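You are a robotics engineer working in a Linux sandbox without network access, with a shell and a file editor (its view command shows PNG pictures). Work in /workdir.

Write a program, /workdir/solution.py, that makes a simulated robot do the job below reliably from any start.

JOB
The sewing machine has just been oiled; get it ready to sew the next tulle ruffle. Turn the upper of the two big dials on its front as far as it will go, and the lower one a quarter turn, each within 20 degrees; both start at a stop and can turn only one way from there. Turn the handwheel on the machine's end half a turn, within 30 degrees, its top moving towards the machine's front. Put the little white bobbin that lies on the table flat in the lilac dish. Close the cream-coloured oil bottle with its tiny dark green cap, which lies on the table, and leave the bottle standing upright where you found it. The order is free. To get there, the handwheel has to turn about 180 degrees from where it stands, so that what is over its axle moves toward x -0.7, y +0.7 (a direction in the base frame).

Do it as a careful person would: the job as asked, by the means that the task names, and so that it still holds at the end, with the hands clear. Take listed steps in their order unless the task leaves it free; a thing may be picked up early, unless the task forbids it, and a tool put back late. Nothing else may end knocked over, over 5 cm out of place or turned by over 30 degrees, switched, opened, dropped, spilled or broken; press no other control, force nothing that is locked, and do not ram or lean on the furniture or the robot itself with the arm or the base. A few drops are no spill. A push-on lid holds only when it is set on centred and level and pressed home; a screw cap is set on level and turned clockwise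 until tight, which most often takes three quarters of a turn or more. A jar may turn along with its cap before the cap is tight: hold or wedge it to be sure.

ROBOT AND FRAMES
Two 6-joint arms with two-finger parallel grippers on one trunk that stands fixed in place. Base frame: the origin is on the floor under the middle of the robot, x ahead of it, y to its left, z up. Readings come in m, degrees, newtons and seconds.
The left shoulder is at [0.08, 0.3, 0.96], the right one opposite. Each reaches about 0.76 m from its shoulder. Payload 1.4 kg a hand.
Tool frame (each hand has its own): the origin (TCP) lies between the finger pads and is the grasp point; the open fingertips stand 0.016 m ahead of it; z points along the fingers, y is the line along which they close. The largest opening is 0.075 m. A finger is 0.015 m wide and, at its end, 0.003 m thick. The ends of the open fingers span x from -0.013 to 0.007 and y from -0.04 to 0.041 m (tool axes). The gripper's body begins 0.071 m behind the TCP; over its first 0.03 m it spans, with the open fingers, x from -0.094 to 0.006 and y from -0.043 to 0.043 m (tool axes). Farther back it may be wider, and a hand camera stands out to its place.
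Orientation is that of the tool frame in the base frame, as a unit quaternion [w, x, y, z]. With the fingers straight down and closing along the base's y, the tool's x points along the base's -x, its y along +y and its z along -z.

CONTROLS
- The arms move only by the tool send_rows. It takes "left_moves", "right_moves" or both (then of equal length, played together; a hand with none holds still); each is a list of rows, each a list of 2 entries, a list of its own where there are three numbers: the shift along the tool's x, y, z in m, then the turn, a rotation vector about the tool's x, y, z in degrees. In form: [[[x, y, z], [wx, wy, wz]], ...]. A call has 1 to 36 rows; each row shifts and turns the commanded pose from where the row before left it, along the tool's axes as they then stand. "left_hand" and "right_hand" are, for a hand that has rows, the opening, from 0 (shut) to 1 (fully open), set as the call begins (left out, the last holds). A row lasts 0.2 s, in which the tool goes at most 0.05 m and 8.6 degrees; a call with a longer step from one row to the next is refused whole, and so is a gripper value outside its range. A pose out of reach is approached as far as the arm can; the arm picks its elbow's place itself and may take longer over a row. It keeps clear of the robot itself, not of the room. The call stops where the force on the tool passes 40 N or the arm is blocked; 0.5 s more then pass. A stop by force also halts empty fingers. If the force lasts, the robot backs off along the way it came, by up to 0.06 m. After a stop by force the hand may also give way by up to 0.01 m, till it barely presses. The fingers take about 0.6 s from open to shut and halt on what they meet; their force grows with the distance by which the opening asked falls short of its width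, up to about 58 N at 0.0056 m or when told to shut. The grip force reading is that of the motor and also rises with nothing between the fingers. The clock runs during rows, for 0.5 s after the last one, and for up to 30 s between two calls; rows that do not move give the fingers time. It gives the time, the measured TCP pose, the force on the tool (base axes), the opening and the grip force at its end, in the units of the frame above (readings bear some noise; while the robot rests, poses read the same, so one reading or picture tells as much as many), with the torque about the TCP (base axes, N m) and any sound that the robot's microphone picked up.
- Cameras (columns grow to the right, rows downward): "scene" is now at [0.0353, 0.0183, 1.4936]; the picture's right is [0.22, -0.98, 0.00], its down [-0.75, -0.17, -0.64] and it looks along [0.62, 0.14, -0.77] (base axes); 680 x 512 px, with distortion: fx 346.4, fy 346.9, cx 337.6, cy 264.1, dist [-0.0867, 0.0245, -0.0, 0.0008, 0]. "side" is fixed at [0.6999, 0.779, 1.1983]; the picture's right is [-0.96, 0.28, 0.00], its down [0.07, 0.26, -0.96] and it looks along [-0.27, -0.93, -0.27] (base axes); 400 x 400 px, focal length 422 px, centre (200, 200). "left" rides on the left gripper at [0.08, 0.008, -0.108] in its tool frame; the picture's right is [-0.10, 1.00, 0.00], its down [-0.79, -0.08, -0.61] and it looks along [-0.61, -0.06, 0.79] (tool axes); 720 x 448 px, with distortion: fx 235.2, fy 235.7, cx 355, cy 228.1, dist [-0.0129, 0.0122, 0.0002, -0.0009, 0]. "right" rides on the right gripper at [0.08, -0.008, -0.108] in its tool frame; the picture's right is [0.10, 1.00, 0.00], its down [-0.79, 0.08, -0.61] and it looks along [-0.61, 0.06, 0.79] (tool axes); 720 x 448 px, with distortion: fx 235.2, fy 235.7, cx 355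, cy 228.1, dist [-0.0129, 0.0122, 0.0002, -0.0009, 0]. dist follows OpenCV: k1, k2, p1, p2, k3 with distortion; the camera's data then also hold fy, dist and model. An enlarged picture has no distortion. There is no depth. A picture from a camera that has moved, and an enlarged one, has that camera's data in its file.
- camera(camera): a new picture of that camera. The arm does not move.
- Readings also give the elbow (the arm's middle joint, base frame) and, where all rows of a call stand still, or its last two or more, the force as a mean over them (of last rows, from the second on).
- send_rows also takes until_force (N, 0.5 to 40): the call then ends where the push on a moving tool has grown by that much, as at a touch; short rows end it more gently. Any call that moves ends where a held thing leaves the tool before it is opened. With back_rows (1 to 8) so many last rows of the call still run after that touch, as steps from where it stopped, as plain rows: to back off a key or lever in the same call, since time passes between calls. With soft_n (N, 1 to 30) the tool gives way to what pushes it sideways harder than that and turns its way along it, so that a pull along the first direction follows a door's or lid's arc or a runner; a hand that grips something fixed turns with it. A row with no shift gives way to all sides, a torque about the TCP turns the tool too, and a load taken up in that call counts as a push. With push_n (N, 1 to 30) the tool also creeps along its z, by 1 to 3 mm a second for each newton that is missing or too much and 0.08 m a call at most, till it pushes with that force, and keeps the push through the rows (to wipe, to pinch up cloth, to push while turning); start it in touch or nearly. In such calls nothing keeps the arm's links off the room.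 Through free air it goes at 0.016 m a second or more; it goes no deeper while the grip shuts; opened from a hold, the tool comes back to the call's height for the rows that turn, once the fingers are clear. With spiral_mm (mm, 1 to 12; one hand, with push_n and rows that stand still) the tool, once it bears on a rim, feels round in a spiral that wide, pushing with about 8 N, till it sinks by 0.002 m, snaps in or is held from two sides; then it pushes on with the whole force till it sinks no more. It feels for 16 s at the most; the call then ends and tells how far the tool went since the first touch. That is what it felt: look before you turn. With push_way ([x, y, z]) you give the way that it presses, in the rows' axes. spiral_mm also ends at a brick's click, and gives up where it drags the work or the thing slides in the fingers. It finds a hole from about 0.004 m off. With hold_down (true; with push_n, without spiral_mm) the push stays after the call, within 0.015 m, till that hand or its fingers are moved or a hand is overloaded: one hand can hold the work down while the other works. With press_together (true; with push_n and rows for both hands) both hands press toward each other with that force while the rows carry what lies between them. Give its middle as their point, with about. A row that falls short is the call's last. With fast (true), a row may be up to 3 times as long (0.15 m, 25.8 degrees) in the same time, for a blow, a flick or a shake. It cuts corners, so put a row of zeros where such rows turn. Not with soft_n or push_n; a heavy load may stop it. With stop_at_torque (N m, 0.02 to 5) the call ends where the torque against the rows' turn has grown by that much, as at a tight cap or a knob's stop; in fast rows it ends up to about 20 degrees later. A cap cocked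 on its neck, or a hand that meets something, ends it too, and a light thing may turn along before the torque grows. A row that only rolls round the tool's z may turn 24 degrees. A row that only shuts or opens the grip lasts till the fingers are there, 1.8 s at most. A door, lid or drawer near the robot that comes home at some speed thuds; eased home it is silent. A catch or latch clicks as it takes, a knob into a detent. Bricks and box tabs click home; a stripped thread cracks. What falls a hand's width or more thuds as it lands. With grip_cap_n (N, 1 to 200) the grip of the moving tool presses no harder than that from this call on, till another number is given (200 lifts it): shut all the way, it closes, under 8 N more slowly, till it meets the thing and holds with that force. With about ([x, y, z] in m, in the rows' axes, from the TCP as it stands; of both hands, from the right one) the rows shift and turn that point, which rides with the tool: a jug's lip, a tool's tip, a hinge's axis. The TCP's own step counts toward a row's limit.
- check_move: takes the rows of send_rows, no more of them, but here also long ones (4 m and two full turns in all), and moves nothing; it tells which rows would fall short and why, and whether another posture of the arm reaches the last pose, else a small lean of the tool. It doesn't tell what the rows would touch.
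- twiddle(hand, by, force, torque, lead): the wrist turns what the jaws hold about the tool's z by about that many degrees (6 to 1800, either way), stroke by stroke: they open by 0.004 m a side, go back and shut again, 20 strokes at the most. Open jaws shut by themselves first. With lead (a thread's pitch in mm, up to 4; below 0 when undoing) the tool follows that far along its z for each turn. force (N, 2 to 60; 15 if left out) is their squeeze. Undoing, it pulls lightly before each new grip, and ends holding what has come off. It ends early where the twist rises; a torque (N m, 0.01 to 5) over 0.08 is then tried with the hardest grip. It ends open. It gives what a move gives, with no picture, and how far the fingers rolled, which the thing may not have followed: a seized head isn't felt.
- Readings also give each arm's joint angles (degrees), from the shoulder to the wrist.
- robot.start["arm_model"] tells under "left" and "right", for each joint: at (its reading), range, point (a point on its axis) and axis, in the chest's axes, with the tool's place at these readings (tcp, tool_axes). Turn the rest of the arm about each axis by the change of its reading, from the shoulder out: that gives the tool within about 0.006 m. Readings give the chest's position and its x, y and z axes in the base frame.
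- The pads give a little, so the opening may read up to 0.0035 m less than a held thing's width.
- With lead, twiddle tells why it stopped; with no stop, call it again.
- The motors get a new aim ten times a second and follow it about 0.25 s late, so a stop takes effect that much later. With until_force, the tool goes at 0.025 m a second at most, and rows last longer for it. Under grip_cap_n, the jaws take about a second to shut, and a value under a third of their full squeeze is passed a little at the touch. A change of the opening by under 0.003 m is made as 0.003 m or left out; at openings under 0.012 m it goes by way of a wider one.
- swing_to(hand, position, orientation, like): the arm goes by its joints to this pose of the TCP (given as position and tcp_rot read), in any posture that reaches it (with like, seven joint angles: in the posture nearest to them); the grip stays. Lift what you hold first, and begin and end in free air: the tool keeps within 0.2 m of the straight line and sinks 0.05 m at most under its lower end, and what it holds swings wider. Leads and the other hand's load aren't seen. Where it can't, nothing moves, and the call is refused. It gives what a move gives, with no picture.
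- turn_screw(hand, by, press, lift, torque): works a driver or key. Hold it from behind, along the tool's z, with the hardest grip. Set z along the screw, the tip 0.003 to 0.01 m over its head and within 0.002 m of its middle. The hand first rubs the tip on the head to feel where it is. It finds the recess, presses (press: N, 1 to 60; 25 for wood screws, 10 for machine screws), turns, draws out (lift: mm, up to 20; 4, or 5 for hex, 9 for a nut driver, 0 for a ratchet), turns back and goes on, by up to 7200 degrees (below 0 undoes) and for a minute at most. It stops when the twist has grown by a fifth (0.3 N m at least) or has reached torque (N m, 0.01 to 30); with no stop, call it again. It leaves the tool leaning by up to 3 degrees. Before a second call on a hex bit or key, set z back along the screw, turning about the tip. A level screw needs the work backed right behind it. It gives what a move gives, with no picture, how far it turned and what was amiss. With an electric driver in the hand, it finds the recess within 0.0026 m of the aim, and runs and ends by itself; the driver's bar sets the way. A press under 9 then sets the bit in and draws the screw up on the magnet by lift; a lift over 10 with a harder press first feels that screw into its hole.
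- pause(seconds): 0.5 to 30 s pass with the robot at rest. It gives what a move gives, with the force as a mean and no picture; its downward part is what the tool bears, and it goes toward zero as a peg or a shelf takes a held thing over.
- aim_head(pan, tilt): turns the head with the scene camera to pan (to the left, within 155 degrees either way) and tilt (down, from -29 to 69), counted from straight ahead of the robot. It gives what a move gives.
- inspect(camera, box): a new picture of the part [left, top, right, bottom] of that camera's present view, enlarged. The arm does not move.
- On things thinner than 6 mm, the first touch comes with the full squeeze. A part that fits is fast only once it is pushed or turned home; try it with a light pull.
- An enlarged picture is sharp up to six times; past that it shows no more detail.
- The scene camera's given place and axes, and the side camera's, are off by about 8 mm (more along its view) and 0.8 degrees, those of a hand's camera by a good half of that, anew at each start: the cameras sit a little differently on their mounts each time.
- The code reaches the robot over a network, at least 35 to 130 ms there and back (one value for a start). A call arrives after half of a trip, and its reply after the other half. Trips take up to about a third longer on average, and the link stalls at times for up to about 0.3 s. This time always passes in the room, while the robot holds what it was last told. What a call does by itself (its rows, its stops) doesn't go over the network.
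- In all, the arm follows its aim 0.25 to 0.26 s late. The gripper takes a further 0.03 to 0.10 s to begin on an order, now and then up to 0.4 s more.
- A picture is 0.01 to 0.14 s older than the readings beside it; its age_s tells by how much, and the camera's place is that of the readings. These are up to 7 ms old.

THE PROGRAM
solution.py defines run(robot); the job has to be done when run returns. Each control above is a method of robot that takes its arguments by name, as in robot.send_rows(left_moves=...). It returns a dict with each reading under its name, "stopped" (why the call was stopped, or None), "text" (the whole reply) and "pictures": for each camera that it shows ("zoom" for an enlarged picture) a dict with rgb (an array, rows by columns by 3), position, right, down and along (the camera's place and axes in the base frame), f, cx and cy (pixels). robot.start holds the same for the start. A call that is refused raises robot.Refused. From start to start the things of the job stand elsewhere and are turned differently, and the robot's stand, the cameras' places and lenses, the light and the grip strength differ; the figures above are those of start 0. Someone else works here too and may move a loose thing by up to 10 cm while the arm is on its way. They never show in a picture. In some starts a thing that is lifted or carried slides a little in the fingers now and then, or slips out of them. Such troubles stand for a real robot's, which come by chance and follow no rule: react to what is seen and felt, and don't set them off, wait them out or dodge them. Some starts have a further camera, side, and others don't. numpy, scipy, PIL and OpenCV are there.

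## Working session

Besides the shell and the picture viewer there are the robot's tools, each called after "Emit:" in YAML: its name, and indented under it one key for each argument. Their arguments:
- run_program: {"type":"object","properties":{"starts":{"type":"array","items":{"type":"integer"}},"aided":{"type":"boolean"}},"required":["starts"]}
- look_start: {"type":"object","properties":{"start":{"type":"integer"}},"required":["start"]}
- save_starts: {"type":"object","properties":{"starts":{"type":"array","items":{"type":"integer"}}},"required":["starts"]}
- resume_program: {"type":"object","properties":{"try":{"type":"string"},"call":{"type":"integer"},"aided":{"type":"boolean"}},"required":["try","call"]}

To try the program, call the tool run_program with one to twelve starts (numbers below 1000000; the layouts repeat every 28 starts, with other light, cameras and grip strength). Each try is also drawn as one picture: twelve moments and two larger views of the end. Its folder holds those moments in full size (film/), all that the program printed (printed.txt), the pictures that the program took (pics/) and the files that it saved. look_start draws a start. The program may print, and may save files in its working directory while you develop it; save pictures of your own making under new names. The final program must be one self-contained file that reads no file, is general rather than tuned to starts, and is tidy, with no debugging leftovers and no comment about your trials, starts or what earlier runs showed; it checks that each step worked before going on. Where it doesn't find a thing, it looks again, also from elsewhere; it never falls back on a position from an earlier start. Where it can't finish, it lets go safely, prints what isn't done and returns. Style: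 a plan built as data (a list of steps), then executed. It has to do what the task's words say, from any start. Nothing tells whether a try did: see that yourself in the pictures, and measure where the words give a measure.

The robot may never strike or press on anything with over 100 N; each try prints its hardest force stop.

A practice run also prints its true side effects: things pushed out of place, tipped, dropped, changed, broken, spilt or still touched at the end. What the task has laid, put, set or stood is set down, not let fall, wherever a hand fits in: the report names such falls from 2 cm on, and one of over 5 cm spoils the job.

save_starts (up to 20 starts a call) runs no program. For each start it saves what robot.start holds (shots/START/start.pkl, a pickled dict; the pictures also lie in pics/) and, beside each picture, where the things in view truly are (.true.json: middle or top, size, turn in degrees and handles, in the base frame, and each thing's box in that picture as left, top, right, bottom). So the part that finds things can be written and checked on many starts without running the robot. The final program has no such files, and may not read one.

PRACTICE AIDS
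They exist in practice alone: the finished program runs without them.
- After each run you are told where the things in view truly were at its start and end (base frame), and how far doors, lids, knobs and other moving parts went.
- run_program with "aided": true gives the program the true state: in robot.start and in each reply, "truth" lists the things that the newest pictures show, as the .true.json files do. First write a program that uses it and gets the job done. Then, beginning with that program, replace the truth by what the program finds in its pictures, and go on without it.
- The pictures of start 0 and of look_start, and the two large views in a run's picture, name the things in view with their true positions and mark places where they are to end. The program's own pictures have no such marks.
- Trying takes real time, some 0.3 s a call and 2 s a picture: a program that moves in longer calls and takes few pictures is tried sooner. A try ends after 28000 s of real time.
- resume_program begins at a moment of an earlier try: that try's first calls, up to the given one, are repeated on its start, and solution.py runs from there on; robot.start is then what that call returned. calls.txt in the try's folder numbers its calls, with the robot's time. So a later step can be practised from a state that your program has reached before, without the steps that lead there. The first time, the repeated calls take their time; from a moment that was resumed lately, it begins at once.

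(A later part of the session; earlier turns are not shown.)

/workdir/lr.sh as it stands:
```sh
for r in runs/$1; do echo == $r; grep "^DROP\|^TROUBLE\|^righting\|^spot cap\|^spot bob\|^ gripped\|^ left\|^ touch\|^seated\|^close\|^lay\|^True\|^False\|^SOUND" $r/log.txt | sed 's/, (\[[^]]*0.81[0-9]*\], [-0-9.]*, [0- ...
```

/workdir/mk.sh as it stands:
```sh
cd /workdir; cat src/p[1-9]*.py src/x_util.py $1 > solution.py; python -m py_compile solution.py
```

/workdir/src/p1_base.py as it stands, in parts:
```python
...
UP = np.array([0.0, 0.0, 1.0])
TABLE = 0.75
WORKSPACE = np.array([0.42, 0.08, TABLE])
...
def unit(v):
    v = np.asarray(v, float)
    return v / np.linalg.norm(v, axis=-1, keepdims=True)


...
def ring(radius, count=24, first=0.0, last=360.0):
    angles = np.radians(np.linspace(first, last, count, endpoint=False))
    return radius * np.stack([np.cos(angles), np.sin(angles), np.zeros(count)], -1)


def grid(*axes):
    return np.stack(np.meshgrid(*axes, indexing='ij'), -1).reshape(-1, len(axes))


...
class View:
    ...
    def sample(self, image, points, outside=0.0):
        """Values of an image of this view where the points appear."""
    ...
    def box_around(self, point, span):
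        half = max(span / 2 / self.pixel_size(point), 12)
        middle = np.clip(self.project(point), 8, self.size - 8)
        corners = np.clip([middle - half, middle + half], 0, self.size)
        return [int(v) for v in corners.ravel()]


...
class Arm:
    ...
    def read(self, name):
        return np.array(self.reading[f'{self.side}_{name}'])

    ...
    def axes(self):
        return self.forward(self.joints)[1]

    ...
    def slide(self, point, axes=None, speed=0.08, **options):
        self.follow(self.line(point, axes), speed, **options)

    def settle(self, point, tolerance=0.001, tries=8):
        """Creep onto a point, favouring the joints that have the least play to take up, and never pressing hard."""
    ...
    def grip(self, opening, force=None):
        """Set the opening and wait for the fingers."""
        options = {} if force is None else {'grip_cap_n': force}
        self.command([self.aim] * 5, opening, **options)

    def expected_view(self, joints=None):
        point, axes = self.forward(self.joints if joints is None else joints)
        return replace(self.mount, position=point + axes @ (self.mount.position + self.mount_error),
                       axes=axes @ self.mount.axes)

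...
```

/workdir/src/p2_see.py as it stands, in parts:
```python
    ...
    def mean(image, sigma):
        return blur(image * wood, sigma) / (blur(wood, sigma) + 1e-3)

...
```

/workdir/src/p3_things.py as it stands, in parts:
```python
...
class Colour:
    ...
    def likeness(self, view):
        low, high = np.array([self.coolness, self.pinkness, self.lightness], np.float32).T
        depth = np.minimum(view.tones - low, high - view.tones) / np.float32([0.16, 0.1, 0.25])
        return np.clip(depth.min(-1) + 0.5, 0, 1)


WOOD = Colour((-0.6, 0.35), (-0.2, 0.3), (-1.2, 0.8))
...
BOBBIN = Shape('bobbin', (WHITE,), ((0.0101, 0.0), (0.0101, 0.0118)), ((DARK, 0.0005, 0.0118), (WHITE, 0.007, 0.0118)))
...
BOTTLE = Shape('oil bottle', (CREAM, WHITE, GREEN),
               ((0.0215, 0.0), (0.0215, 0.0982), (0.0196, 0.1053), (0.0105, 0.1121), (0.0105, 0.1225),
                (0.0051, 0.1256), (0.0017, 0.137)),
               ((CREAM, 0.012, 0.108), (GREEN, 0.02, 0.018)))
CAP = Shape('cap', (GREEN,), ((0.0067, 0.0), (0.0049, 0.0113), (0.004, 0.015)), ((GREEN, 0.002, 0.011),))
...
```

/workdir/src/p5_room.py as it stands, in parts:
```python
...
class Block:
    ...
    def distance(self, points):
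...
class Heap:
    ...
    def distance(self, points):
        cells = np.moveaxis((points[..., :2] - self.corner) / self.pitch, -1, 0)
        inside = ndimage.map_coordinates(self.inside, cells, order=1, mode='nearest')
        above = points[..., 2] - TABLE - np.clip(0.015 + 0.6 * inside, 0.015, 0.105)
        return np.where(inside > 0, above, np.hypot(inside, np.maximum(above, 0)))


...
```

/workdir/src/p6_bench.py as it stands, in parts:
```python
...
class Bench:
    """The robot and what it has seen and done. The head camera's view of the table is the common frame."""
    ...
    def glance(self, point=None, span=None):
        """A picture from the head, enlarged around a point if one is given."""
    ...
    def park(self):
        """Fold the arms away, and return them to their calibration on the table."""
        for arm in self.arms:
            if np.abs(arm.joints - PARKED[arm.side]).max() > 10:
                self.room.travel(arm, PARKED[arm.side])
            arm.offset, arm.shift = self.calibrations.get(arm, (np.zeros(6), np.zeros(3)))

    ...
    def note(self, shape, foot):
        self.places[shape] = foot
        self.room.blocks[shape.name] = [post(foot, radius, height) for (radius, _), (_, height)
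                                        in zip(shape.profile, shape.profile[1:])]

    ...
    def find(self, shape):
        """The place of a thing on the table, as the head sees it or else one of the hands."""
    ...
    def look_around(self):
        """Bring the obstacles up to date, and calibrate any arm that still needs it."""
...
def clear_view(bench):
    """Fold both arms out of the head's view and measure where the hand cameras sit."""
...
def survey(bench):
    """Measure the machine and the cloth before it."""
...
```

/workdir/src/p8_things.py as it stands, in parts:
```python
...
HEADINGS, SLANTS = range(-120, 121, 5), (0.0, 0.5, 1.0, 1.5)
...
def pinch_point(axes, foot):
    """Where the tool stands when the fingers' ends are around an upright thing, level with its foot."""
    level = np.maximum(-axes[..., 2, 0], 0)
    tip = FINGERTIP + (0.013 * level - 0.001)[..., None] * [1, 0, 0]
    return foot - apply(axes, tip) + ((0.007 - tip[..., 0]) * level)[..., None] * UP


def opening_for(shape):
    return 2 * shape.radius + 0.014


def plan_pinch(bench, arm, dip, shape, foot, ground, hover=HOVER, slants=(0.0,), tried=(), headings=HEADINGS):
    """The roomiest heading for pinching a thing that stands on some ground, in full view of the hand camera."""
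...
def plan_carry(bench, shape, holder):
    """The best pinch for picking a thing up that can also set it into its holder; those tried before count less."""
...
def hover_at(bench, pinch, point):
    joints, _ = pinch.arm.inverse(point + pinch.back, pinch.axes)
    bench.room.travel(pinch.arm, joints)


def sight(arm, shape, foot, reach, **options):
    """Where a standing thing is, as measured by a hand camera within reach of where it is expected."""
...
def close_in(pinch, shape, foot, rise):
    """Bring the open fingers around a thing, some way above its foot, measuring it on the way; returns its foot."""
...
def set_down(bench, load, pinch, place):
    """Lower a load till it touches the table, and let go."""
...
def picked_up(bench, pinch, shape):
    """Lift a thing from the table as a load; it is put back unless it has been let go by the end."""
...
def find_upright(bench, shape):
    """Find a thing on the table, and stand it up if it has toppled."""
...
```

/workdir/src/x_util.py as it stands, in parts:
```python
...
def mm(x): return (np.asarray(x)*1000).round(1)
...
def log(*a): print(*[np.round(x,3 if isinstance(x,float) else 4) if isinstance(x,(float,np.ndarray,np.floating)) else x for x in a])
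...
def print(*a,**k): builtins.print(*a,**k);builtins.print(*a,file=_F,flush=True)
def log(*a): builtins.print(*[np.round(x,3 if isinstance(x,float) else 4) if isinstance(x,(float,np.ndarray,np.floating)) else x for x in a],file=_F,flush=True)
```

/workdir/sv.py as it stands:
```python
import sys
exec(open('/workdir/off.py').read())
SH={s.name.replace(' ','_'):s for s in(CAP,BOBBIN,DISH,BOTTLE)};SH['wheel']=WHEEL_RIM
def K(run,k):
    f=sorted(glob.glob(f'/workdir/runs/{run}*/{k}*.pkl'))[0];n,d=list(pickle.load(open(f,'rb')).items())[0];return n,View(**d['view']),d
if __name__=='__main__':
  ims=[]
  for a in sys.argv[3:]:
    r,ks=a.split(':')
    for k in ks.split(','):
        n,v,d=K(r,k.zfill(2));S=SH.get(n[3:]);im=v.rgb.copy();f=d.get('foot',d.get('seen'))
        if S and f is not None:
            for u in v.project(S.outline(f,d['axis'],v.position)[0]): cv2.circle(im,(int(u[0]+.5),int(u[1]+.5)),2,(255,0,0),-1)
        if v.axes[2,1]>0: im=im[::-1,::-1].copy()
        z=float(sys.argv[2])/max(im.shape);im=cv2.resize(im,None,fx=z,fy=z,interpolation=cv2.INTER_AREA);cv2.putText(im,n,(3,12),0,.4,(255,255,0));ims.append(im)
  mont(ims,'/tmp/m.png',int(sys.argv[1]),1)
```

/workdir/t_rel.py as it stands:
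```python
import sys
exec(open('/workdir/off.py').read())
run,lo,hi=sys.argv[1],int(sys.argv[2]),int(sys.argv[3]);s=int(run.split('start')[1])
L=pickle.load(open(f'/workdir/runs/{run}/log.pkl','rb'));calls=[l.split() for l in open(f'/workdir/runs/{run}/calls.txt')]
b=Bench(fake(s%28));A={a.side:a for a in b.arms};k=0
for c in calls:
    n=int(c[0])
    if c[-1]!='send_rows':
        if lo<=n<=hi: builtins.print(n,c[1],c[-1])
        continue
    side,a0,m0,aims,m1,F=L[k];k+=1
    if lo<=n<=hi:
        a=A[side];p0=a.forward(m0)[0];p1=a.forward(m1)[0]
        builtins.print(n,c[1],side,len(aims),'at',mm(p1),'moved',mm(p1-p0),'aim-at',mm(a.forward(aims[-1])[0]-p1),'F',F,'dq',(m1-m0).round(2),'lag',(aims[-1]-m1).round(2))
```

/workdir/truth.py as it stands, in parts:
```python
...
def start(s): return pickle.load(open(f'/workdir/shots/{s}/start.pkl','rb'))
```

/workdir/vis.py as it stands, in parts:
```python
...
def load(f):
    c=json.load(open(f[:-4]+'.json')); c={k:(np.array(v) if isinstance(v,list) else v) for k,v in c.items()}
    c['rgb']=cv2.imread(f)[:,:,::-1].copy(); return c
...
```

Emit:
run_program:
  starts: [16,21,2]
  aided: true

```text
start 16: the program ran to its end; ended at 912 s after 564 calls; force stops 0; side effects: oil bottle/cap tipped; picture: runs/053_start16/film.png
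truly, at the start (base frame, m): stitch length dial middle [0.772, 0.103, 0.971], turned to 0.0 degrees (shut 0.0, open 180.0); stitch pattern dial middle [0.77, 0.101, 0.873], turned to 0.0 degrees (shut 0.0, open 180.0); handwheel middle [0.769, -0.012, 0.964], turned to 0.0 degrees (shut 0.0, open 360.0); wound bobbin middle [0.494, 0.068, 0.756], turned 160.0 degrees; lilac dish top [0.464, 0.165, 0.754], turned 23.0 degrees; machine oil bottle middle [0.425, -0.018, 0.818], turned -140.0 degrees; lilac dish middle [0.464, 0.165, 0.761], turned 23.0 degrees; starch spray bottle middle [0.627, -0.172, 0.865], turned 173.0 degrees; starch spray trigger middle [0.63, -0.15, 0.94], turned to -0.0 degrees (shut 0.0, open 22.0); gathered tulle ruffle middle [0.681, 0.338, 0.78], its own corners [[0.586, 0.308, 0.751], [0.715, 0.427, 0.786], [0.722, 0.435, 0.812], [0.605, 0.328, 0.816]], 44% lying open; starch spray bottle middle [0.709, -0.169, 0.865], turned 177.0 degrees; sewing machine plug middle [0.272, 0.06, 0.668], turned -45.0 degrees; starch spray trigger middle [0.71, -0.148, 0.94], turned to -0.0 degrees (shut 0.0, open 22.0); oil bottle cap middle [0.665, -0.085, 0.757], turned -135.0 degrees; flowered saucer middle [0.639, 0.029, 0.764], turned -135.0 degrees; power switch middle [0.746, 0.027, 0.861], turned to 14.0 degrees (shut -14.0, open 14.0)
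truly, at the end (base frame, m): stitch length dial middle [0.772, 0.103, 0.971], turned to 0.0 degrees (shut 0.0, open 180.0); stitch pattern dial middle [0.77, 0.101, 0.873], turned to 0.0 degrees (shut 0.0, open 180.0); handwheel middle [0.769, -0.012, 0.964], turned to 0.0 degrees (shut 0.0, open 360.0); wound bobbin middle [0.494, 0.068, 0.756], turned 160.0 degrees; lilac dish top [0.464, 0.165, 0.754], turned 23.0 degrees; machine oil bottle middle [0.411, -0.011, 0.818], turned -141.0 degrees; starch spray trigger middle [0.63, -0.15, 0.94], turned to -0.0 degrees (shut 0.0, open 22.0); starch spray bottle middle [0.627, -0.172, 0.865], turned 173.0 degrees; starch spray trigger middle [0.71, -0.148, 0.94], turned to -0.0 degrees (shut 0.0, open 22.0); tulle roll middle [0.615, -0.742, 1.22], turned -135.0 degrees
truly, parts that move: stitch length dial turns from 0 (shut) to 180 (open) degrees: 0 at the start, 0 to 0 on the way, 0 at the end; stitch pattern dial turns from 0 (shut) to 180 (open) degrees: 0 at the start, 0 to 0 on the way, 0 at the end; handwheel turns from 0 (shut) to 360 (open) degrees: 0 at the start, 0 to 0 on the way, 0 at the end; starch spray trigger turns from 0 (shut) to 22 (open) degrees: -0 at the start, -0 to -0 on the way, -0 at the end; starch spray trigger turns from 0 (shut) to 22 (open) degrees: -0 at the start, -0 to -0 on the way, -0 at the end; power switch turns from -14 (shut) to 14 (open) degrees: 14 at the start, 14 to 14 on the way, 14 at the end; bobbin winder slides from 0 (shut) to 8 (open) mm: 0 at the start, 0 to 0 on the way, 0 at the end; winder shaft turns from 0 (shut) to 360 (open) degrees: -0 at the start, -0 to -0 on the way, -0 at the end

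start 21: the program crashed; ended at 77 s after 53 calls; force stops 0; side effects: none; picture: runs/053_start21/film.png
truly, at the start (base frame, m): stitch length dial middle [0.631, 0.174, 0.971], turned to 0.0 degrees (shut 0.0, open 180.0); stitch pattern dial middle [0.628, 0.172, 0.873], turned to 0.0 degrees (shut 0.0, open 180.0); handwheel middle [0.628, 0.059, 0.964], turned to 0.0 degrees (shut 0.0, open 360.0); wound bobbin middle [0.205, 0.115, 0.756], turned -94.0 degrees; lilac dish top [0.371, 0.165, 0.754], turned -112.0 degrees; machine oil bottle middle [0.362, 0.033, 0.818], turned 112.0 degrees; lilac dish middle [0.371, 0.165, 0.761], turned -112.0 degrees; gathered tulle ruffle middle [0.54, 0.408, 0.78], its own corners [[0.445, 0.379, 0.751], [0.574, 0.498, 0.786], [0.581, 0.505, 0.812], [0.464, 0.399, 0.816]], 44% lying open; starch spray bottle middle [0.486, -0.101, 0.865], turned 173.0 degrees; starch spray trigger middle [0.489, -0.079, 0.94], turned to -0.0 degrees (shut 0.0, open 22.0); flowered saucer middle [0.498, 0.1, 0.764], turned -135.0 degrees; starch spray bottle middle [0.568, -0.099, 0.865], turned 177.0 degrees; starch spray trigger middle [0.569, -0.077, 0.94], turned to -0.0 degrees (shut 0.0, open 22.0); power switch middle [0.604, 0.098, 0.861], turned to 14.0 degrees (shut -14.0, open 14.0); bobbin winder middle [0.64, 0.121, 1.029], slid to 0.0 (shut 0.0, open 0.008); oil bottle cap middle [0.523, -0.014, 0.757], turned -135.0 degrees
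truly, at the end (base frame, m): stitch length dial middle [0.631, 0.174, 0.971], turned to 0.0 degrees (shut 0.0, open 180.0); stitch pattern dial middle [0.628, 0.172, 0.873], turned to 0.0 degrees (shut 0.0, open 180.0); handwheel middle [0.628, 0.059, 0.964], turned to 0.0 degrees (shut 0.0, open 360.0); wound bobbin middle [0.205, 0.115, 0.756], turned -94.0 degrees; lilac dish top [0.371, 0.165, 0.754], turned -112.0 degrees; machine oil bottle middle [0.362, 0.033, 0.818], turned 112.0 degrees; oil bottle cap middle [0.498, 0.022, 0.757], turned -55.0 degrees; flowered saucer middle [0.498, 0.1, 0.764], turned -135.0 degrees; starch spray bottle middle [0.486, -0.101, 0.865], turned 173.0 degrees; power switch middle [0.604, 0.098, 0.861], turned to 14.0 degrees (shut -14.0, open 14.0); starch spray bottle middle [0.568, -0.099, 0.865], turned 177.0 degrees; starch spray trigger middle [0.489, -0.079, 0.94], turned to -0.0 degrees (shut 0.0, open 22.0); starch spray trigger middle [0.569, -0.077, 0.94], turned to -0.0 degrees (shut 0.0, open 22.0); lilac dish middle [0.371, 0.165, 0.761], turned -112.0 degrees; bobbin winder middle [0.64, 0.121, 1.029], slid to 0.0 (shut 0.0, open 0.008); winder shaft middle [0.649, 0.112, 1.03], turned to -0.0 degrees (shut 0.0, open 360.0)
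truly, parts that move: stitch length dial turns from 0 (shut) to 180 (open) degrees: 0 at the start, 0 to 0 on the way, 0 at the end; stitch pattern dial turns from 0 (shut) to 180 (open) degrees: 0 at the start, 0 to 0 on the way, 0 at the end; handwheel turns from 0 (shut) to 360 (open) degrees: 0 at the start, 0 to 0 on the way, 0 at the end; starch spray trigger turns from 0 (shut) to 22 (open) degrees: -0 at the start, -0 to -0 on the way, -0 at the end; starch spray trigger turns from 0 (shut) to 22 (open) degrees: -0 at the start, -0 to -0 on the way, -0 at the end; power switch turns from -14 (shut) to 14 (open) degrees: 14 at the start, 14 to 14 on the way, 14 at the end; bobbin winder slides from 0 (shut) to 8 (open) mm: 0 at the start, 0 to 0 on the way, 0 at the end; winder shaft turns from 0 (shut) to 360 (open) degrees: -0 at the start, -0 to -0 on the way, -0 at the end
Traceback (most recent call last):
  File "solution.py", line 1857, in run
    with picked_up(b, pinch, CAP) as load: set_into(b, load, pinch.dip, BOTTLE)
         ~~~~~~~~~^^^^^^^^^^^^^^^
  File "solution.py", line 1649, in picked_up
    load.check()
    ~~~~~~~~~~^^
  File "solution.py", line 1565, in check
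    raise Trouble(f'the {self.shape.name} is not in the fingers')
<run_path>.Trouble: the cap is not in the fingers

During handling of the above exception, another exception occurred:

Traceback (most recent call last):
  File "solution.py", line 1879, in run
    with suppress(Trouble): arm.grip(opening_for(CAP)); arm.slide(arm.point + .04 * UP)
                            ^^^
UnboundLocalError: cannot access local variable 'arm' where it is not associated with a value

start 2: the program ran to its end; ended at 728 s after 567 calls; force stops 0; side effects: none; picture: runs/053_start2/film.png
truly, at the start (base frame, m): stitch length dial middle [0.772, 0.103, 0.971], turned to 0.0 degrees (shut 0.0, open 180.0); stitch pattern dial middle [0.77, 0.101, 0.873], turned to 0.0 degrees (shut 0.0, open 180.0); handwheel middle [0.769, -0.012, 0.964], turned to 0.0 degrees (shut 0.0, open 360.0); wound bobbin middle [0.337, 0.033, 0.756], turned -56.0 degrees; lilac dish top [0.459, 0.156, 0.754], turned 53.0 degrees; machine oil bottle middle [0.4, -0.037, 0.818], turned -63.0 degrees; lilac dish middle [0.459, 0.156, 0.761], turned 53.0 degrees; starch spray bottle middle [0.627, -0.172, 0.865], turned 173.0 degrees; starch spray trigger middle [0.63, -0.15, 0.94], turned to -0.0 degrees (shut 0.0, open 22.0); gathered tulle ruffle middle [0.681, 0.338, 0.78], its own corners [[0.586, 0.308, 0.751], [0.715, 0.427, 0.786], [0.722, 0.435, 0.812], [0.605, 0.328, 0.816]], 44% lying open; starch spray bottle middle [0.709, -0.169, 0.865], turned 177.0 degrees; starch spray trigger middle [0.71, -0.148, 0.94], turned to -0.0 degrees (shut 0.0, open 22.0); sewing machine plug middle [0.272, 0.06, 0.668], turned -45.0 degrees; oil bottle cap middle [0.665, -0.085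, 0.757], turned -135.0 degrees; flowered saucer middle [0.639, 0.029, 0.764], turned -135.0 degrees; power switch middle [0.746, 0.027, 0.861], turned to 14.0 degrees (shut -14.0, open 14.0)
truly, at the end (base frame, m): stitch length dial middle [0.772, 0.103, 0.971], turned to 0.0 degrees (shut 0.0, open 180.0); stitch pattern dial middle [0.77, 0.101, 0.873], turned to 0.0 degrees (shut 0.0, open 180.0); handwheel middle [0.769, -0.012, 0.964], turned to 0.0 degrees (shut 0.0, open 360.0); wound bobbin middle [0.337, 0.033, 0.756], turned -56.0 degrees; lilac dish top [0.459, 0.156, 0.754], turned 53.0 degrees; machine oil bottle middle [0.41, -0.049, 0.818], turned -61.0 degrees; oil bottle cap middle [0.41, -0.049, 0.884], turned -75.0 degrees; starch spray trigger middle [0.63, -0.15, 0.94], turned to -0.0 degrees (shut 0.0, open 22.0); starch spray bottle middle [0.627, -0.172, 0.865], turned 173.0 degrees; lilac dish middle [0.459, 0.156, 0.761], turned 53.0 degrees; sewing pin middle [0.623, 0.024, 0.757], turned -3.0 degrees; sewing pin middle [0.625, 0.033, 0.757], turned -178.0 degrees; sewing pin middle [0.623, 0.03, 0.758], turned 38.0 degrees; sewing pin middle [0.627, 0.031, 0.757], turned -178.0 degrees; sewing pin middle [0.632, 0.005, 0.757], turned -8.0 degrees; sewing pin middle [0.624, 0.04, 0.758], turned -124.0 degrees
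truly, parts that move: stitch length dial turns from 0 (shut) to 180 (open) degrees: 0 at the start, 0 to 0 on the way, 0 at the end; stitch pattern dial turns from 0 (shut) to 180 (open) degrees: 0 at the start, 0 to 0 on the way, 0 at the end; handwheel turns from 0 (shut) to 360 (open) degrees: 0 at the start, 0 to 0 on the way, 0 at the end; starch spray trigger turns from 0 (shut) to 22 (open) degrees: -0 at the start, -0 to -0 on the way, -0 at the end; starch spray trigger turns from 0 (shut) to 22 (open) degrees: -0 at the start, -0 to -0 on the way, -0 at the end; power switch turns from -14 (shut) to 14 (open) degrees: 14 at the start, 14 to 14 on the way, 14 at the end; starch spray trigger turns from 0 (shut) to 22 (open) degrees: -0 at the start, -0 to -0 on the way, -0 at the end; bobbin winder slides from 0 (shut) to 8 (open) mm: 0 at the start, 0 to 0 on the way, 0 at the end
```

```bash
cd /workdir && for s in 16 2; do echo == $s; grep "^CYCLE\|^TROUBLE\|^SOUND\|^righting\|^spot cap\|^carry" runs/053_start$s/log.txt | sed 's/array//g; s/CYCLE //; s/[ ,]\+/ /g' | cut -c1-110 | head -50; done; echo == 21; tail -14 runs/053_start21/log.txt | cut -c1-130
```

```text
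== 16
spot cap [ 0.6544 -0.0809 0.75 ] 0.773 0.78 0.78 0.8657 None 04_cap
carry cap right 42 0.007 [-0.6666 0.0583 -0.7431] [-0.0635 0.0056 0.0288]
3.0 [-0.8 -1.7 3.1] (([-2. -2. 4.]) 1 0) -> (([-1. 0. 0.]) 0 0) sank -1.7
-1.0 [-1.7 0.2 -0.1] (([ 1. 0. -1.]) 0 0) -> (([0. 0. 0.]) 0 0) sank -0.3
3.0 [-0.1 0.7 -0.7] (([0. 0. 0.]) 2 0) -> (([-1. 0. 0.]) 0 0) sank 0.1
-1.0 [-1. 0.3 -0.6] (([-1. 0. -1.]) 1 1) -> (([0. 0. 0.]) 0 0) sank -1.0
3.0 [-1.4 -1.1 4.8] (([-3. 0. 5.]) 1 0) -> (([ 0. -1. 0.]) 0 0) sank -1.2
-1.0 [-0.9 2.3 -0.5] (([ 1. 1. -1.]) 0 0) -> (([0. 0. 0.]) 0 0) sank -0.6
3.0 [-2.2 -1.5 3.6] (([-2. -1. 4.]) 1 0) -> (([1. 0. 0.]) 0 0) sank -0.4
-1.0 [-1.5 -1.3 -0.4] (([1. 1. 0.]) 1 1) -> (([0. 0. 0.]) 0 0) sank -0.1
3.0 [0.4 0.2 1.3] (([ 0. -1. 1.]) 1 0) -> (([0. 1. 0.]) 0 0) sank -0.2
-1.0 [1.7 1.6 0.2] (([ 0. 0. -1.]) 0 0) -> (([0. 0. 0.]) 0 0) sank -1.6
3.0 [ 1.1 -0.8 1. ] (([0. 0. 3.]) 2 0) -> (([0. 0. 0.]) 0 0) sank -0.5
-1.0 [ 1.8 0.1 -0.8] (([-1. 0. -1.]) 1 0) -> (([0. 0. 0.]) 0 0) sank -0.0
3.0 [-2.5 -0. 3.5] (([-2. 0. 3.]) 1 0) -> (([0. 0. 0.]) 0 0) sank -0.9
-1.0 [-1.3 -3.1 -0.1] (([ 1. 0. -1.]) 1 0) -> (([0. 0. 0.]) 0 0) sank -1.5
3.0 [0.9 0. 3. ] (([0. 2. 3.]) 1 0) -> (([1. 0. 0.]) 0 0) sank -0.2
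-1.0 [-0.6 -1.7 0.3] (([ 1. 1. -1.]) 2 1) -> (([0. 0. 0.]) 0 0) sank -0.7
3.0 [-0.1 -0.7 3.2] (([-1. 1. 4.]) 1 0) -> (([-1. 1. 0.]) 0 0) sank -0.1
-1.0 [ 0.5 -1.4 -0.4] (([ 0. 0. -1.]) 1 0) -> (([0. 0. 0.]) 0 0) sank -0.0
3.0 [-1.3 -0.6 4.3] (([-2. 1. 4.]) 1 0) -> (([0. 0. 0.]) 0 0) sank -2.0
-1.0 [-1.7 -0.1 0.3] (([-1. 1. 0.]) 1 0) -> (([0. 0. 0.]) 0 0) sank -1.6
3.0 [-1.9 -0.9 3.4] (([-3. 1. 3.]) 2 0) -> (([0. 0. 0.]) 0 0) sank -2.3
TROUBLE the right arm was stopped (stopped in row 13 (right hand): the held thing left the tool; the commanded
spot cap [ 0.652 -0.2996 0.75 ] 0.327 0.515 0.447 0.0 330 59_cap
spot cap [ 0.652 -0.2997 0.75 ] 0.359 0.524 0.442 0.0 330 60_cap
spot cap [ 0.652 -0.2996 0.75 ] 0.335 0.527 0.435 0.0 330 61_cap
spot cap [ 0.843 -0.0943 0.75 ] 0.307 0.338 0.257 0.3157 220 62_cap
spot cap [0.3977 0.0018 0.75 ] 0.276 0.451 0.264 0.366 50 63_cap
spot cap [0.3977 0.0018 0.75 ] 0.268 0.455 0.255 0.3723 50 64_cap
spot cap [ 0.3881 -0.0143 0.75 ] 0.448 0.236 0.117 0.3038 100 65_cap
spot cap [ 0.4018 -0.0182 0.75 ] 0.439 0.32 0.176 0.1237 30 66_cap
spot cap [ 0.4076 -0.0047 0.75 ] 0.324 0.342 0.169 0.0145 180 67_cap
spot cap [ 0.8764 -0.0649 0.75 ] 0.23 0.309 0.266 0.1895 50 68_cap
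spot cap [ 0.4001 -0.0263 0.75 ] 0.383 0.43 0.203 0.3114 330 69_cap
spot cap [ 0.4053 -0.0304 0.75 ] 0.408 0.488 0.241 0.5271 260 70_cap
TROUBLE no hand has room to take the toppled cap
spot cap [0.3981 0.0025 0.75 ] 0.277 0.446 0.255 0.3658 40 72_cap
spot cap [ 0.6519 -0.2996 0.75 ] 0.361 0.525 0.434 0.0 330 73_cap
spot cap [ 0.652 -0.2996 0.75 ] 0.335 0.529 0.449 0.0 330 74_cap
spot cap [ 0.8624 -0.0801 0.75 ] 0.306 0.333 0.262 0.1662 10 75_cap
spot cap [0.3973 0.001 0.75 ] 0.277 0.451 0.271 0.3414 50 76_cap
spot cap [0.3977 0.0018 0.75 ] 0.268 0.45 0.261 0.3708 50 77_cap
spot cap [ 0.3887 -0.0167 0.75 ] 0.436 0.241 0.112 0.3064 270 78_cap
spot cap [ 0.4022 -0.0187 0.75 ] 0.439 0.324 0.174 0.1235 30 79_cap
spot cap [ 0.4112 -0.0056 0.75 ] 0.322 0.322 0.15 0.0325 170 80_cap
spot cap [ 0.7988 -0.0374 0.75 ] 0.214 0.182 0.053 0.0484 240 81_cap
spot cap [ 0.4003 -0.0255 0.75 ] 0.397 0.427 0.159 0.3094 330 82_cap
spot cap [ 0.5526 -0.2718 0.75 ] 0.416 0.271 0.168 0.0 330 83_cap
TROUBLE the cap is nowhere to be seen
== 2
spot cap [ 0.658 -0.0946 0.75 ] 0.721 0.821 0.821 0.8715 None 04_cap
carry cap right 42 0.01 [-0.6666 0.0583 -0.7431] [-0.0635 0.0056 0.0288]
3.0 [-2. 2.7 2.9] (([-1. 0. 3.]) 2 0) -> (([0. 0. 0.]) 0 0) sank -0.3
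-1.0 [3.8 2.4 0.3] (([0. 0. 0.]) 3 0) -> (([0. 0. 0.]) 0 0) sank -0.2
3.0 [ 1. -2.3 3.2] (([ 1. -2. 3.]) 0 0) -> (([0. 0. 0.]) 0 0) sank -0.9
-1.0 [-1.8 -0.6 -0.3] (([ 0. 1. -1.]) 1 0) -> (([0. 0. 0.]) 0 0) sank -1.3
3.0 [ 1.3 -1.6 2.7] (([1. 0. 4.]) 2 0) -> (([1. 0. 0.]) 0 0) sank -0.4
-1.0 [ 0.4 2.3 -0.5] (([0. 0. 0.]) 2 0) -> (([0. 0. 0.]) 0 0) sank -0.6
3.0 [-1.1 -0.1 2.8] (([-1. 1. 4.]) 0 0) -> (([-1. 0. 0.]) 0 0) sank -0.9
-1.0 [2.1 1.3 0.4] (([0. 0. 0.]) 3 0) -> (([0. 0. 0.]) 0 0) sank -0.4
3.0 [-1.2 -0.6 3.1] (([-1. -1. 4.]) 0 0) -> (([0. 1. 0.]) 0 0) sank -2.8
-1.0 [-0.2 -0.8 -0.2] (([ 0. 0. -1.]) 0 0) -> (([ 0. -1. 0.]) 0 0) sank -0.2
3.0 [ 1.3 -0.6 2.6] (([ 1. -1. 3.]) 0 0) -> (([0. 0. 0.]) 0 0) sank -0.1
-1.0 [0.6 3.9 0.6] (([-1. 0. 0.]) 2 0) -> (([-1. 0. 0.]) 0 0) sank -0.5
high 3.0 [4.8 5.5 9.6] (([ 5. 6. 11.]) 1 0)
-1.0 [ 1.2 -0.5 0. ] (([ 0. 1. -1.]) 1 1) -> (([0. 0. 0.]) 0 0) sank -0.5
high 3.0 [7.6 2.6 9.5] (([ 8. 3. 10.]) 1 0)
-1.0 [ 2.5 0.2 -0.5] (([ 0. -1. 0.]) 1 0) -> (([ 0. -1. 0.]) 0 0) sank -1.5
3.0 [ 0.6 -1.5 2.2] (([ 2. -2. 2.]) 1 0) -> (([ 0. -1. 0.]) 0 0) sank -1.1
-1.0 [ 2.6 0.8 -0.1] (([-1. -1. -1.]) 2 0) -> (([0. 0. 0.]) 0 0) sank -1.3
3.0 [2.4 0.1 3.5] (([ 3. -1. 3.]) 2 0) -> (([0. 0. 0.]) 0 0) sank -1.1
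-1.0 [ 1.5 -1.6 -0.5] (([0. 0. 0.]) 1 0) -> (([1. 0. 0.]) 0 0) sank -0.5
3.0 [ 2. -1.2 1.6] (([1. 0. 0.]) 5 0) -> (([0. 0. 0.]) 0 0) sank -0.8
-1.0 [-0.2 0.2 0.5] (([0. 2. 0.]) 4 1) -> (([0. 0. 0.]) 0 0) sank -0.2
high 3.0 [6.4 2.6 9.1] (([ 7. 0. 10.]) 2 0)
-1.0 [ 1.9 -3.5 -0.2] (([ 1. 1. -1.]) 0 1) -> (([-1. 0. 0.]) 0 0) sank -0.1
3.0 [-0.4 -2.3 2.4] (([ 0. -2. 2.]) 1 0) -> (([0. 0. 0.]) 0 0) sank -0.5
-1.0 [-0.2 -2. -0.6] (([ 1. 0. -1.]) 1 0) -> (([0. 0. 0.]) 0 0) sank -1.4
3.0 [0. 1.4 2.3] (([0. 1. 3.]) 1 0) -> (([-1. 0. 0.]) 0 0) sank -1.3
-1.0 [-0.2 1.2 -0.3] (([ 0. 1. -1.]) 1 0) -> (([0. 0. 0.]) 0 0) sank -0.9
3.0 [-0.5 1.1 3. ] (([0. 0. 4.]) 1 0) -> (([0. 0. 0.]) 0 0) sank -0.4
-1.0 [1. 1.8 0.3] (([ 1. 0. -1.]) 2 0) -> (([0. 0. 0.]) 0 0) sank -0.2
3.0 [ 0.1 -2.6 2.6] (([ 0. -2. 3.]) 1 0) -> (([0. 1. 0.]) 0 0) sank -1.3
-1.0 [ 0.8 -2.3 -0.3] (([0. 0. 0.]) 2 0) -> (([0. 0. 0.]) 0 0) sank -2.0
3.0 [-2.1 -0.7 2.6] (([0. 0. 4.]) 1 0) -> (([0. 0. 0.]) 0 0) sank -0.5
-1.0 [ 1.2 -2.4 -0.2] (([ 0. 1. -1.]) 1 0) -> (([0. 0. 0.]) 0 0) sank -2.4
3.0 [-0.3 -1.7 1.8] (([ 0. -2. 2.]) 1 0) -> (([0. 0. 0.]) 0 0) sank -1.9
-1.0 [-0.7 1.6 3.3] (([0. 0. 0.]) 9 0) -> (([0. 0. 0.]) 0 0) sank -3.8
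== 21
spot oil bottle [0.3757 0.0369 0.75  ] 0.825 0.812 0.812 0.9068 None 02_oil_bottle
register left [-0.3 -0.4 -0.3 -2.1 -1.1  1.7] [-2.8 13.9  4.3]
register right [-0.2  0.4  0.3  3.   0.6 -4. ] [22.9 -2.9  5.6]
machine [1.     1.     0.9825]
spot oil bottle [0.3757 0.037  0.75  ] 0.885 0.806 0.806 0.9064 None 03_oil_bottle
spot cap [ 0.542  -0.0104  0.75  ] 0.845 0.719 0.719 0.8983 None 04_cap
carry cap left 60 0.014 [-0.4967  0.7094 -0.5   ] [-0.0275  0.0392  0.051 ]
  fit cap [-5.   0.2  9.6] 0.777 05_cap
  fit cap [-0.6  0.3  1.1] 0.805 06_cap
 low [ 0.2 -0.4  3.5]
 settled [ 0.2 -0.7  1. ] [1.4 0.4 0.9]
  fit cap [  9.5 -14.1  -3.8] 0.498 07_cap
 gripped [-5.9 -0.  29.1] 0.0
TROUBLE the cap is not in the fingers
```

```bash
cd /workdir && python sv.py 2 620 053_start21:4,5,6,7 && cp /tmp/m.png /tmp/m2.png; python t_rel.py 053_start21 38 53 | cut -c1-120
```

```text
38 57.2 left 20 at [496.5  41.  842. ] moved [ 208.2 -534.2 -248.5] aim-at [-1.9 -2.5 -4.2] F [0.6 0.1 0. ] dq [ 78.61  
39 58.5 left 4 at [505.1  26.  806.3] moved [  8.6 -15.  -35.7] aim-at [ 1.9 -3.3 -3.2] F [-6.6  4.9  0.6] dq [ 1.07  6.
40 58.6 inspect
41 61.7 left 9 at [527.7 -10.1 789.2] moved [ 22.6 -36.1 -17.1] aim-at [-2.1 -1.4 -4.4] F [-7.1  4.9  0.3] dq [  2.12  1
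42 61.7 inspect
43 63.2 left 3 at [530.9 -15.8 785.9] moved [ 3.2 -5.7 -3.3] aim-at [-1.4 -2.  -5.4] F [-4.2  4.2  1.2] dq [ 0.42  1.21 
44 64.4 left 3 at [525.  -12.5 778.7] moved [-5.9  3.3 -7.2] aim-at [-1.5 -1.7 -3.4] F [-6.6  4.2  0.3] dq [ 0.07  0.08 
45 65.6 left 3 at [527.6 -14.  782.4] moved [ 2.6 -1.5  3.7] aim-at [ 0.8 -1.6  0. ] F [-3.5  2.5 -0.3] dq [-0.02  0.11 
46 66.7 left 3 at [530.9 -15.6 786.8] moved [ 3.3 -1.6  4.4] aim-at [-0.8 -0.2 -1.9] F [-3.4  1.6  0.6] dq [-0.05  0.07 
47 67.9 left 3 at [527.8 -13.8 782.8] moved [-3.1  1.8 -4. ] aim-at [-2.8  0.4 -5.3] F [-0.4  0.7  1.5] dq [ 0.01 -0.03 
48 69.0 left 3 at [528.6 -14.4 782.9] moved [ 0.8 -0.6  0.1] aim-at [-1.9 -0.4 -3.5] F [0.4 1.3 1.2] dq [ 0.01  0.34 -0.
49 71.0 left 7 at [528.8 -14.9 770.6] moved [  0.2  -0.5 -12.3] aim-at [-3.1  1.1 -9.7] F [1.4 0.7 1.3] dq [ 0.04  1.04 
50 72.2 left 3 at [528.4 -13.8 766.1] moved [-0.4  1.1 -4.5] aim-at [-3.1  1.  -9.2] F [1.4 0.4 0.9] dq [-0.08  0.06  0.
51 72.2 inspect
52 75.3 left 5 at [528.9 -14.8 766. ] moved [ 0.5 -1.  -0.1] aim-at [-3.6  2.  -9.1] F [-5.4  3.2  1.5] dq [ 0.    0.23 
53 77.5 left 8 at [500.3  24.5 813.5] moved [-28.6  39.3  47.5] aim-at [0.9 0.9 6.6] F [ 2.6 -1.9 -0.7] dq [ -2.13 -15.1
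```

View /tmp/m2.png

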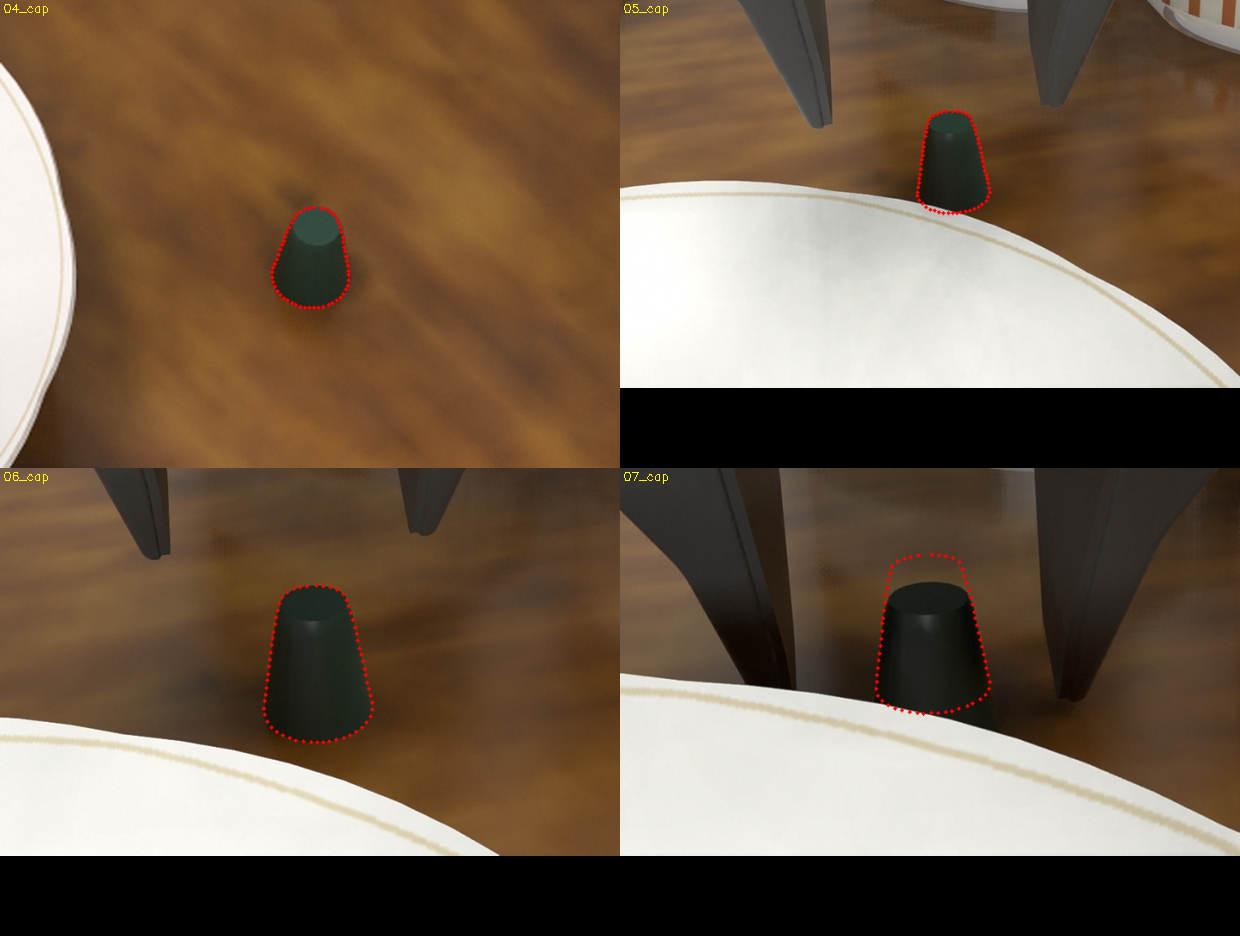

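```bash
cd /workdir && python - <<'EOF'
import pickle,numpy as np
L=pickle.load(open('runs/053_start21/log.pkl','rb'));calls=[l.split() for l in open('runs/053_start21/calls.txt')]
R=dict(zip([int(c[0]) for c in calls if c[-1]=='send_rows'],L))
open('exp5.py','w').write('''
def run(robot):
    import types
    st=pickle.load(open('/workdir/shots/21/start.pkl','rb'));b=Bench(types.SimpleNamespace(start=st));b.robot=robot
    A=b.arms[0];A.robot,A.reading=robot,robot.start;A.aim=np.array(%r)
    P=A.point+A.axes@np.array([.005,0,.012])
    def show(t):
        r=robot.inspect(camera='left',box=A.expected_view().box_around(P,.07));print(t,mm(A.point),A.width,A.read('grasp_force'),[(x['name'][-6:],x['centre'],x['tilt']) for x in r.get('truth',[]) if 'cap' in x['name']])
    show('start')
    for w in (.02,.016,.013,.0105):
        A.grip(w,12);show(w)
    A.grip(0,12);show(0)
'''%R[52][1].tolist())
EOF
sh mk.sh exp5.py; grep -n "0.013 \* level" -B3 -A3 src/p8_things.py; grep -n "level" old/src_e/p8_things.py
```

```text
24-def pinch_point(axes, foot):
25-    """Where the tool stands when the fingers' ends are around an upright thing, level with its foot."""
26-    level = np.maximum(-axes[..., 2, 0], 0)
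27:    tip = FINGERTIP + (0.013 * level - 0.001)[..., None] * [1, 0, 0]
28-    return foot - apply(axes, tip) + ((0.007 - tip[..., 0]) * level)[..., None] * UP
29-
30-
21:    """Where the tool stands when the fingers' ends are around an upright thing, level with its foot."""
22:    level = np.maximum(-axes[..., 2, 0], 0)
23:    tip = FINGERTIP + (0.005 * level - 0.001)[..., None] * [1, 0, 0]
24:    return foot - apply(axes, tip) + ((0.007 - tip[..., 0]) * level)[..., None] * UP
```

Emit:
resume_program:
  try: "053_start21"
  call: 51
  aided: true

```text
start 21: the program ran to its end; ended at 81 s after 11 calls; force stops 0; side effects: oil bottle/cap is still touched; picture: runs/054_start21/film.png
truly, at the start (base frame, m): stitch length dial middle [0.631, 0.174, 0.971], turned to 0.0 degrees (shut 0.0, open 180.0); stitch pattern dial middle [0.628, 0.172, 0.873], turned to 0.0 degrees (shut 0.0, open 180.0); handwheel middle [0.628, 0.059, 0.964], turned to 0.0 degrees (shut 0.0, open 360.0); wound bobbin middle [0.205, 0.115, 0.756], turned -94.0 degrees; lilac dish top [0.371, 0.165, 0.754], turned -112.0 degrees; machine oil bottle middle [0.362, 0.033, 0.818], turned 112.0 degrees; lilac dish middle [0.371, 0.165, 0.761], turned -112.0 degrees; gathered tulle ruffle middle [0.54, 0.408, 0.78], its own corners [[0.445, 0.379, 0.751], [0.574, 0.498, 0.786], [0.581, 0.505, 0.812], [0.464, 0.399, 0.816]], 44% lying open; starch spray bottle middle [0.486, -0.101, 0.865], turned 173.0 degrees; starch spray trigger middle [0.489, -0.079, 0.94], turned to -0.0 degrees (shut 0.0, open 22.0); flowered saucer middle [0.498, 0.1, 0.764], turned -135.0 degrees; starch spray bottle middle [0.568, -0.099, 0.865], turned 177.0 degrees; starch spray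 trigger middle [0.569, -0.077, 0.94], turned to -0.0 degrees (shut 0.0, open 22.0); power switch middle [0.604, 0.098, 0.861], turned to 14.0 degrees (shut -14.0, open 14.0); bobbin winder middle [0.64, 0.121, 1.029], slid to 0.0 (shut 0.0, open 0.008); oil bottle cap middle [0.523, -0.014, 0.757], turned -135.0 degrees
truly, at the end (base frame, m): stitch length dial middle [0.631, 0.174, 0.971], turned to 0.0 degrees (shut 0.0, open 180.0); stitch pattern dial middle [0.628, 0.172, 0.873], turned to 0.0 degrees (shut 0.0, open 180.0); handwheel middle [0.628, 0.059, 0.964], turned to 0.0 degrees (shut 0.0, open 360.0); wound bobbin middle [0.205, 0.115, 0.756], turned -94.0 degrees; lilac dish top [0.371, 0.165, 0.754], turned -112.0 degrees; machine oil bottle middle [0.362, 0.033, 0.818], turned 112.0 degrees; oil bottle cap middle [0.522, -0.009, 0.758], turned -137.0 degrees; flowered saucer middle [0.498, 0.1, 0.764], turned -135.0 degrees; starch spray bottle middle [0.568, -0.099, 0.865], turned 177.0 degrees; starch spray bottle middle [0.486, -0.101, 0.865], turned 173.0 degrees; starch spray trigger middle [0.489, -0.079, 0.94], turned to -0.0 degrees (shut 0.0, open 22.0); starch spray trigger middle [0.569, -0.077, 0.94], turned to -0.0 degrees (shut 0.0, open 22.0); lilac dish middle [0.371, 0.165, 0.761], turned -112.0 degrees; sewing machine cord middle [0.439, 0.012, 0.52]; bobbin winder middle [0.64, 0.121, 1.029], slid to 0.0 (shut 0.0, open 0.008); winder shaft middle [0.649, 0.112, 1.03], turned to -0.0 degrees (shut 0.0, open 360.0)
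truly, parts that move: stitch length dial turns from 0 (shut) to 180 (open) degrees: 0 at the start, 0 to 0 on the way, 0 at the end; stitch pattern dial turns from 0 (shut) to 180 (open) degrees: 0 at the start, 0 to 0 on the way, 0 at the end; handwheel turns from 0 (shut) to 360 (open) degrees: 0 at the start, 0 to 0 on the way, 0 at the end; starch spray trigger turns from 0 (shut) to 22 (open) degrees: -0 at the start, -0 to -0 on the way, -0 at the end; starch spray trigger turns from 0 (shut) to 22 (open) degrees: -0 at the start, -0 to -0 on the way, -0 at the end; power switch turns from -14 (shut) to 14 (open) degrees: 14 at the start, 14 to 14 on the way, 14 at the end; bobbin winder slides from 0 (shut) to 8 (open) mm: 0 at the start, 0 to 0 on the way, 0 at the end; winder shaft turns from 0 (shut) to 360 (open) degrees: -0 at the start, -0 to -0 on the way, -0 at the end
start [528.5 -13.7 766.3] 0.0273 0.1 [('le cap', [0.523, -0.014, 0.757], 0)]
0.02 [528.9 -13.5 766.2] 0.0215 0.0 [('le cap', [0.523, -0.014, 0.757], 0)]
0.016 [529.  -13.7 766.2] 0.0152 0.2 [('le cap', [0.523, -0.014, 0.757], 0)]
0.013 [529.2 -13.5 766.1] 0.0125 0.1 [('le cap', [0.524, -0.013, 0.757], 0)]
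0.0105 [529.5 -13.6 766.1] 0.0105 0.7 [('le cap', [0.523, -0.01, 0.757], 0)]
0 [529.7 -13.7 766.3] 0.0086 17.4 [('le cap', [0.522, -0.009, 0.758], 1)]
```

```bash
cd /workdir && cat > exp7.py <<'EOF'

def cap_truth(arm, p):
    r = arm.robot.inspect(camera=arm.side, box=arm.expected_view().box_around(p, .1))
    T = [x for x in r.get('truth', []) if 'top' not in x and x['name'] == 'oil bottle cap']
    return (np.array(T[0]['centre']), T[0]['tilt']) if T else (np.zeros(3), 99)

def run(robot):
    b = Bench(robot)
    clear_view(b); survey(b); b.look_around(); b.park()
    view = b.glance(WORKSPACE, 0.6)
    places = grid(np.arange(0.28, 0.45, 0.02), np.arange(0.0, 0.4, 0.02), [TABLE])
    b.find(BOBBIN); find_upright(b, CAP)
    room = np.minimum(b.room.distance(places, ('table', 'cap')), .12) * (view.sample(WOOD.likeness(view), places[:, None] + ring(0.05)).mean(1) > .9)
    take = plan_carry(b, CAP, BOTTLE)
    for place in places[np.argsort(-room)]:
        leave = plan_pinch(b, take.arm, take.dip, CAP, place, 'table')
        if leave.worth > .005: break
    with picked_up(b, take, CAP) as load: set_down(b, load, leave, place)
    b.note(CAP, place); log('PLACE', place)
    for dip in (60, 42, 50, 70, 80):
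      for sign in (1, -1):
        try:
            b.park(); find_upright(b, CAP)
            pinch = max((plan_pinch(b, a, dip, CAP, b.places[CAP], 'table', slants=SLANTS) for a in b.arms), key=lambda p: p.worth)
            if pinch.worth < 0: log('NOROOM', dip); continue
            arm, axes = pinch.arm, pinch.axes; h = unit(np.cross(axes[:, 1], UP)); h *= np.sign(h @ axes[:, 2])
            arm.grip(opening_for(CAP)); hover_at(b, pinch, pinch_point(axes, b.places[CAP]))
            foot = close_in(pinch, CAP, b.places[CAP], .002); base = -.002 * np.cos(np.radians(dip)) / np.sin(np.radians(dip))
            for d in (np.arange(0, .0101, .002) if sign > 0 else -np.arange(.002, .0101, .002)):
                goal = pinch_point(axes, foot) + .002 * UP + (d + base) * h
                arm.slide(goal, axes, .02); arm.settle(goal, .001, 4)
                foot = sight(arm, CAP, foot, .008); rel = arm.point - pinch_point(arm.axes, foot)
                c0, _ = cap_truth(arm, foot)
                arm.grip(.0105, 12); c1, t1 = cap_truth(arm, foot); w1 = arm.width; c2, t2, w2 = c1, t1, 0
                if abs((c1 - c0) @ h) < .0025 and t1 < 15:
                    arm.grip(0, 12); c2, t2 = cap_truth(arm, foot); w2 = arm.width
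                log('MAP', dip, arm.side, mm(rel @ h), mm(rel[2]), mm(w1), mm((c1 - c0) @ h), mm(w2), mm((c2 - c0) @ h), t2)
                arm.grip(opening_for(CAP))
                if w2 < .008 or abs((c2 - c0) @ h) > .004 or t2 > 15: break
                foot = sight(arm, CAP, foot, .008)
            arm.slide(arm.point + pinch.back)
        except Trouble as t:
            log('TROUBLE', t)
            if 'nowhere' in str(t) or 'no hand' in str(t): return
EOF
sh mk.sh exp7.py
```

```text
(no output)
```

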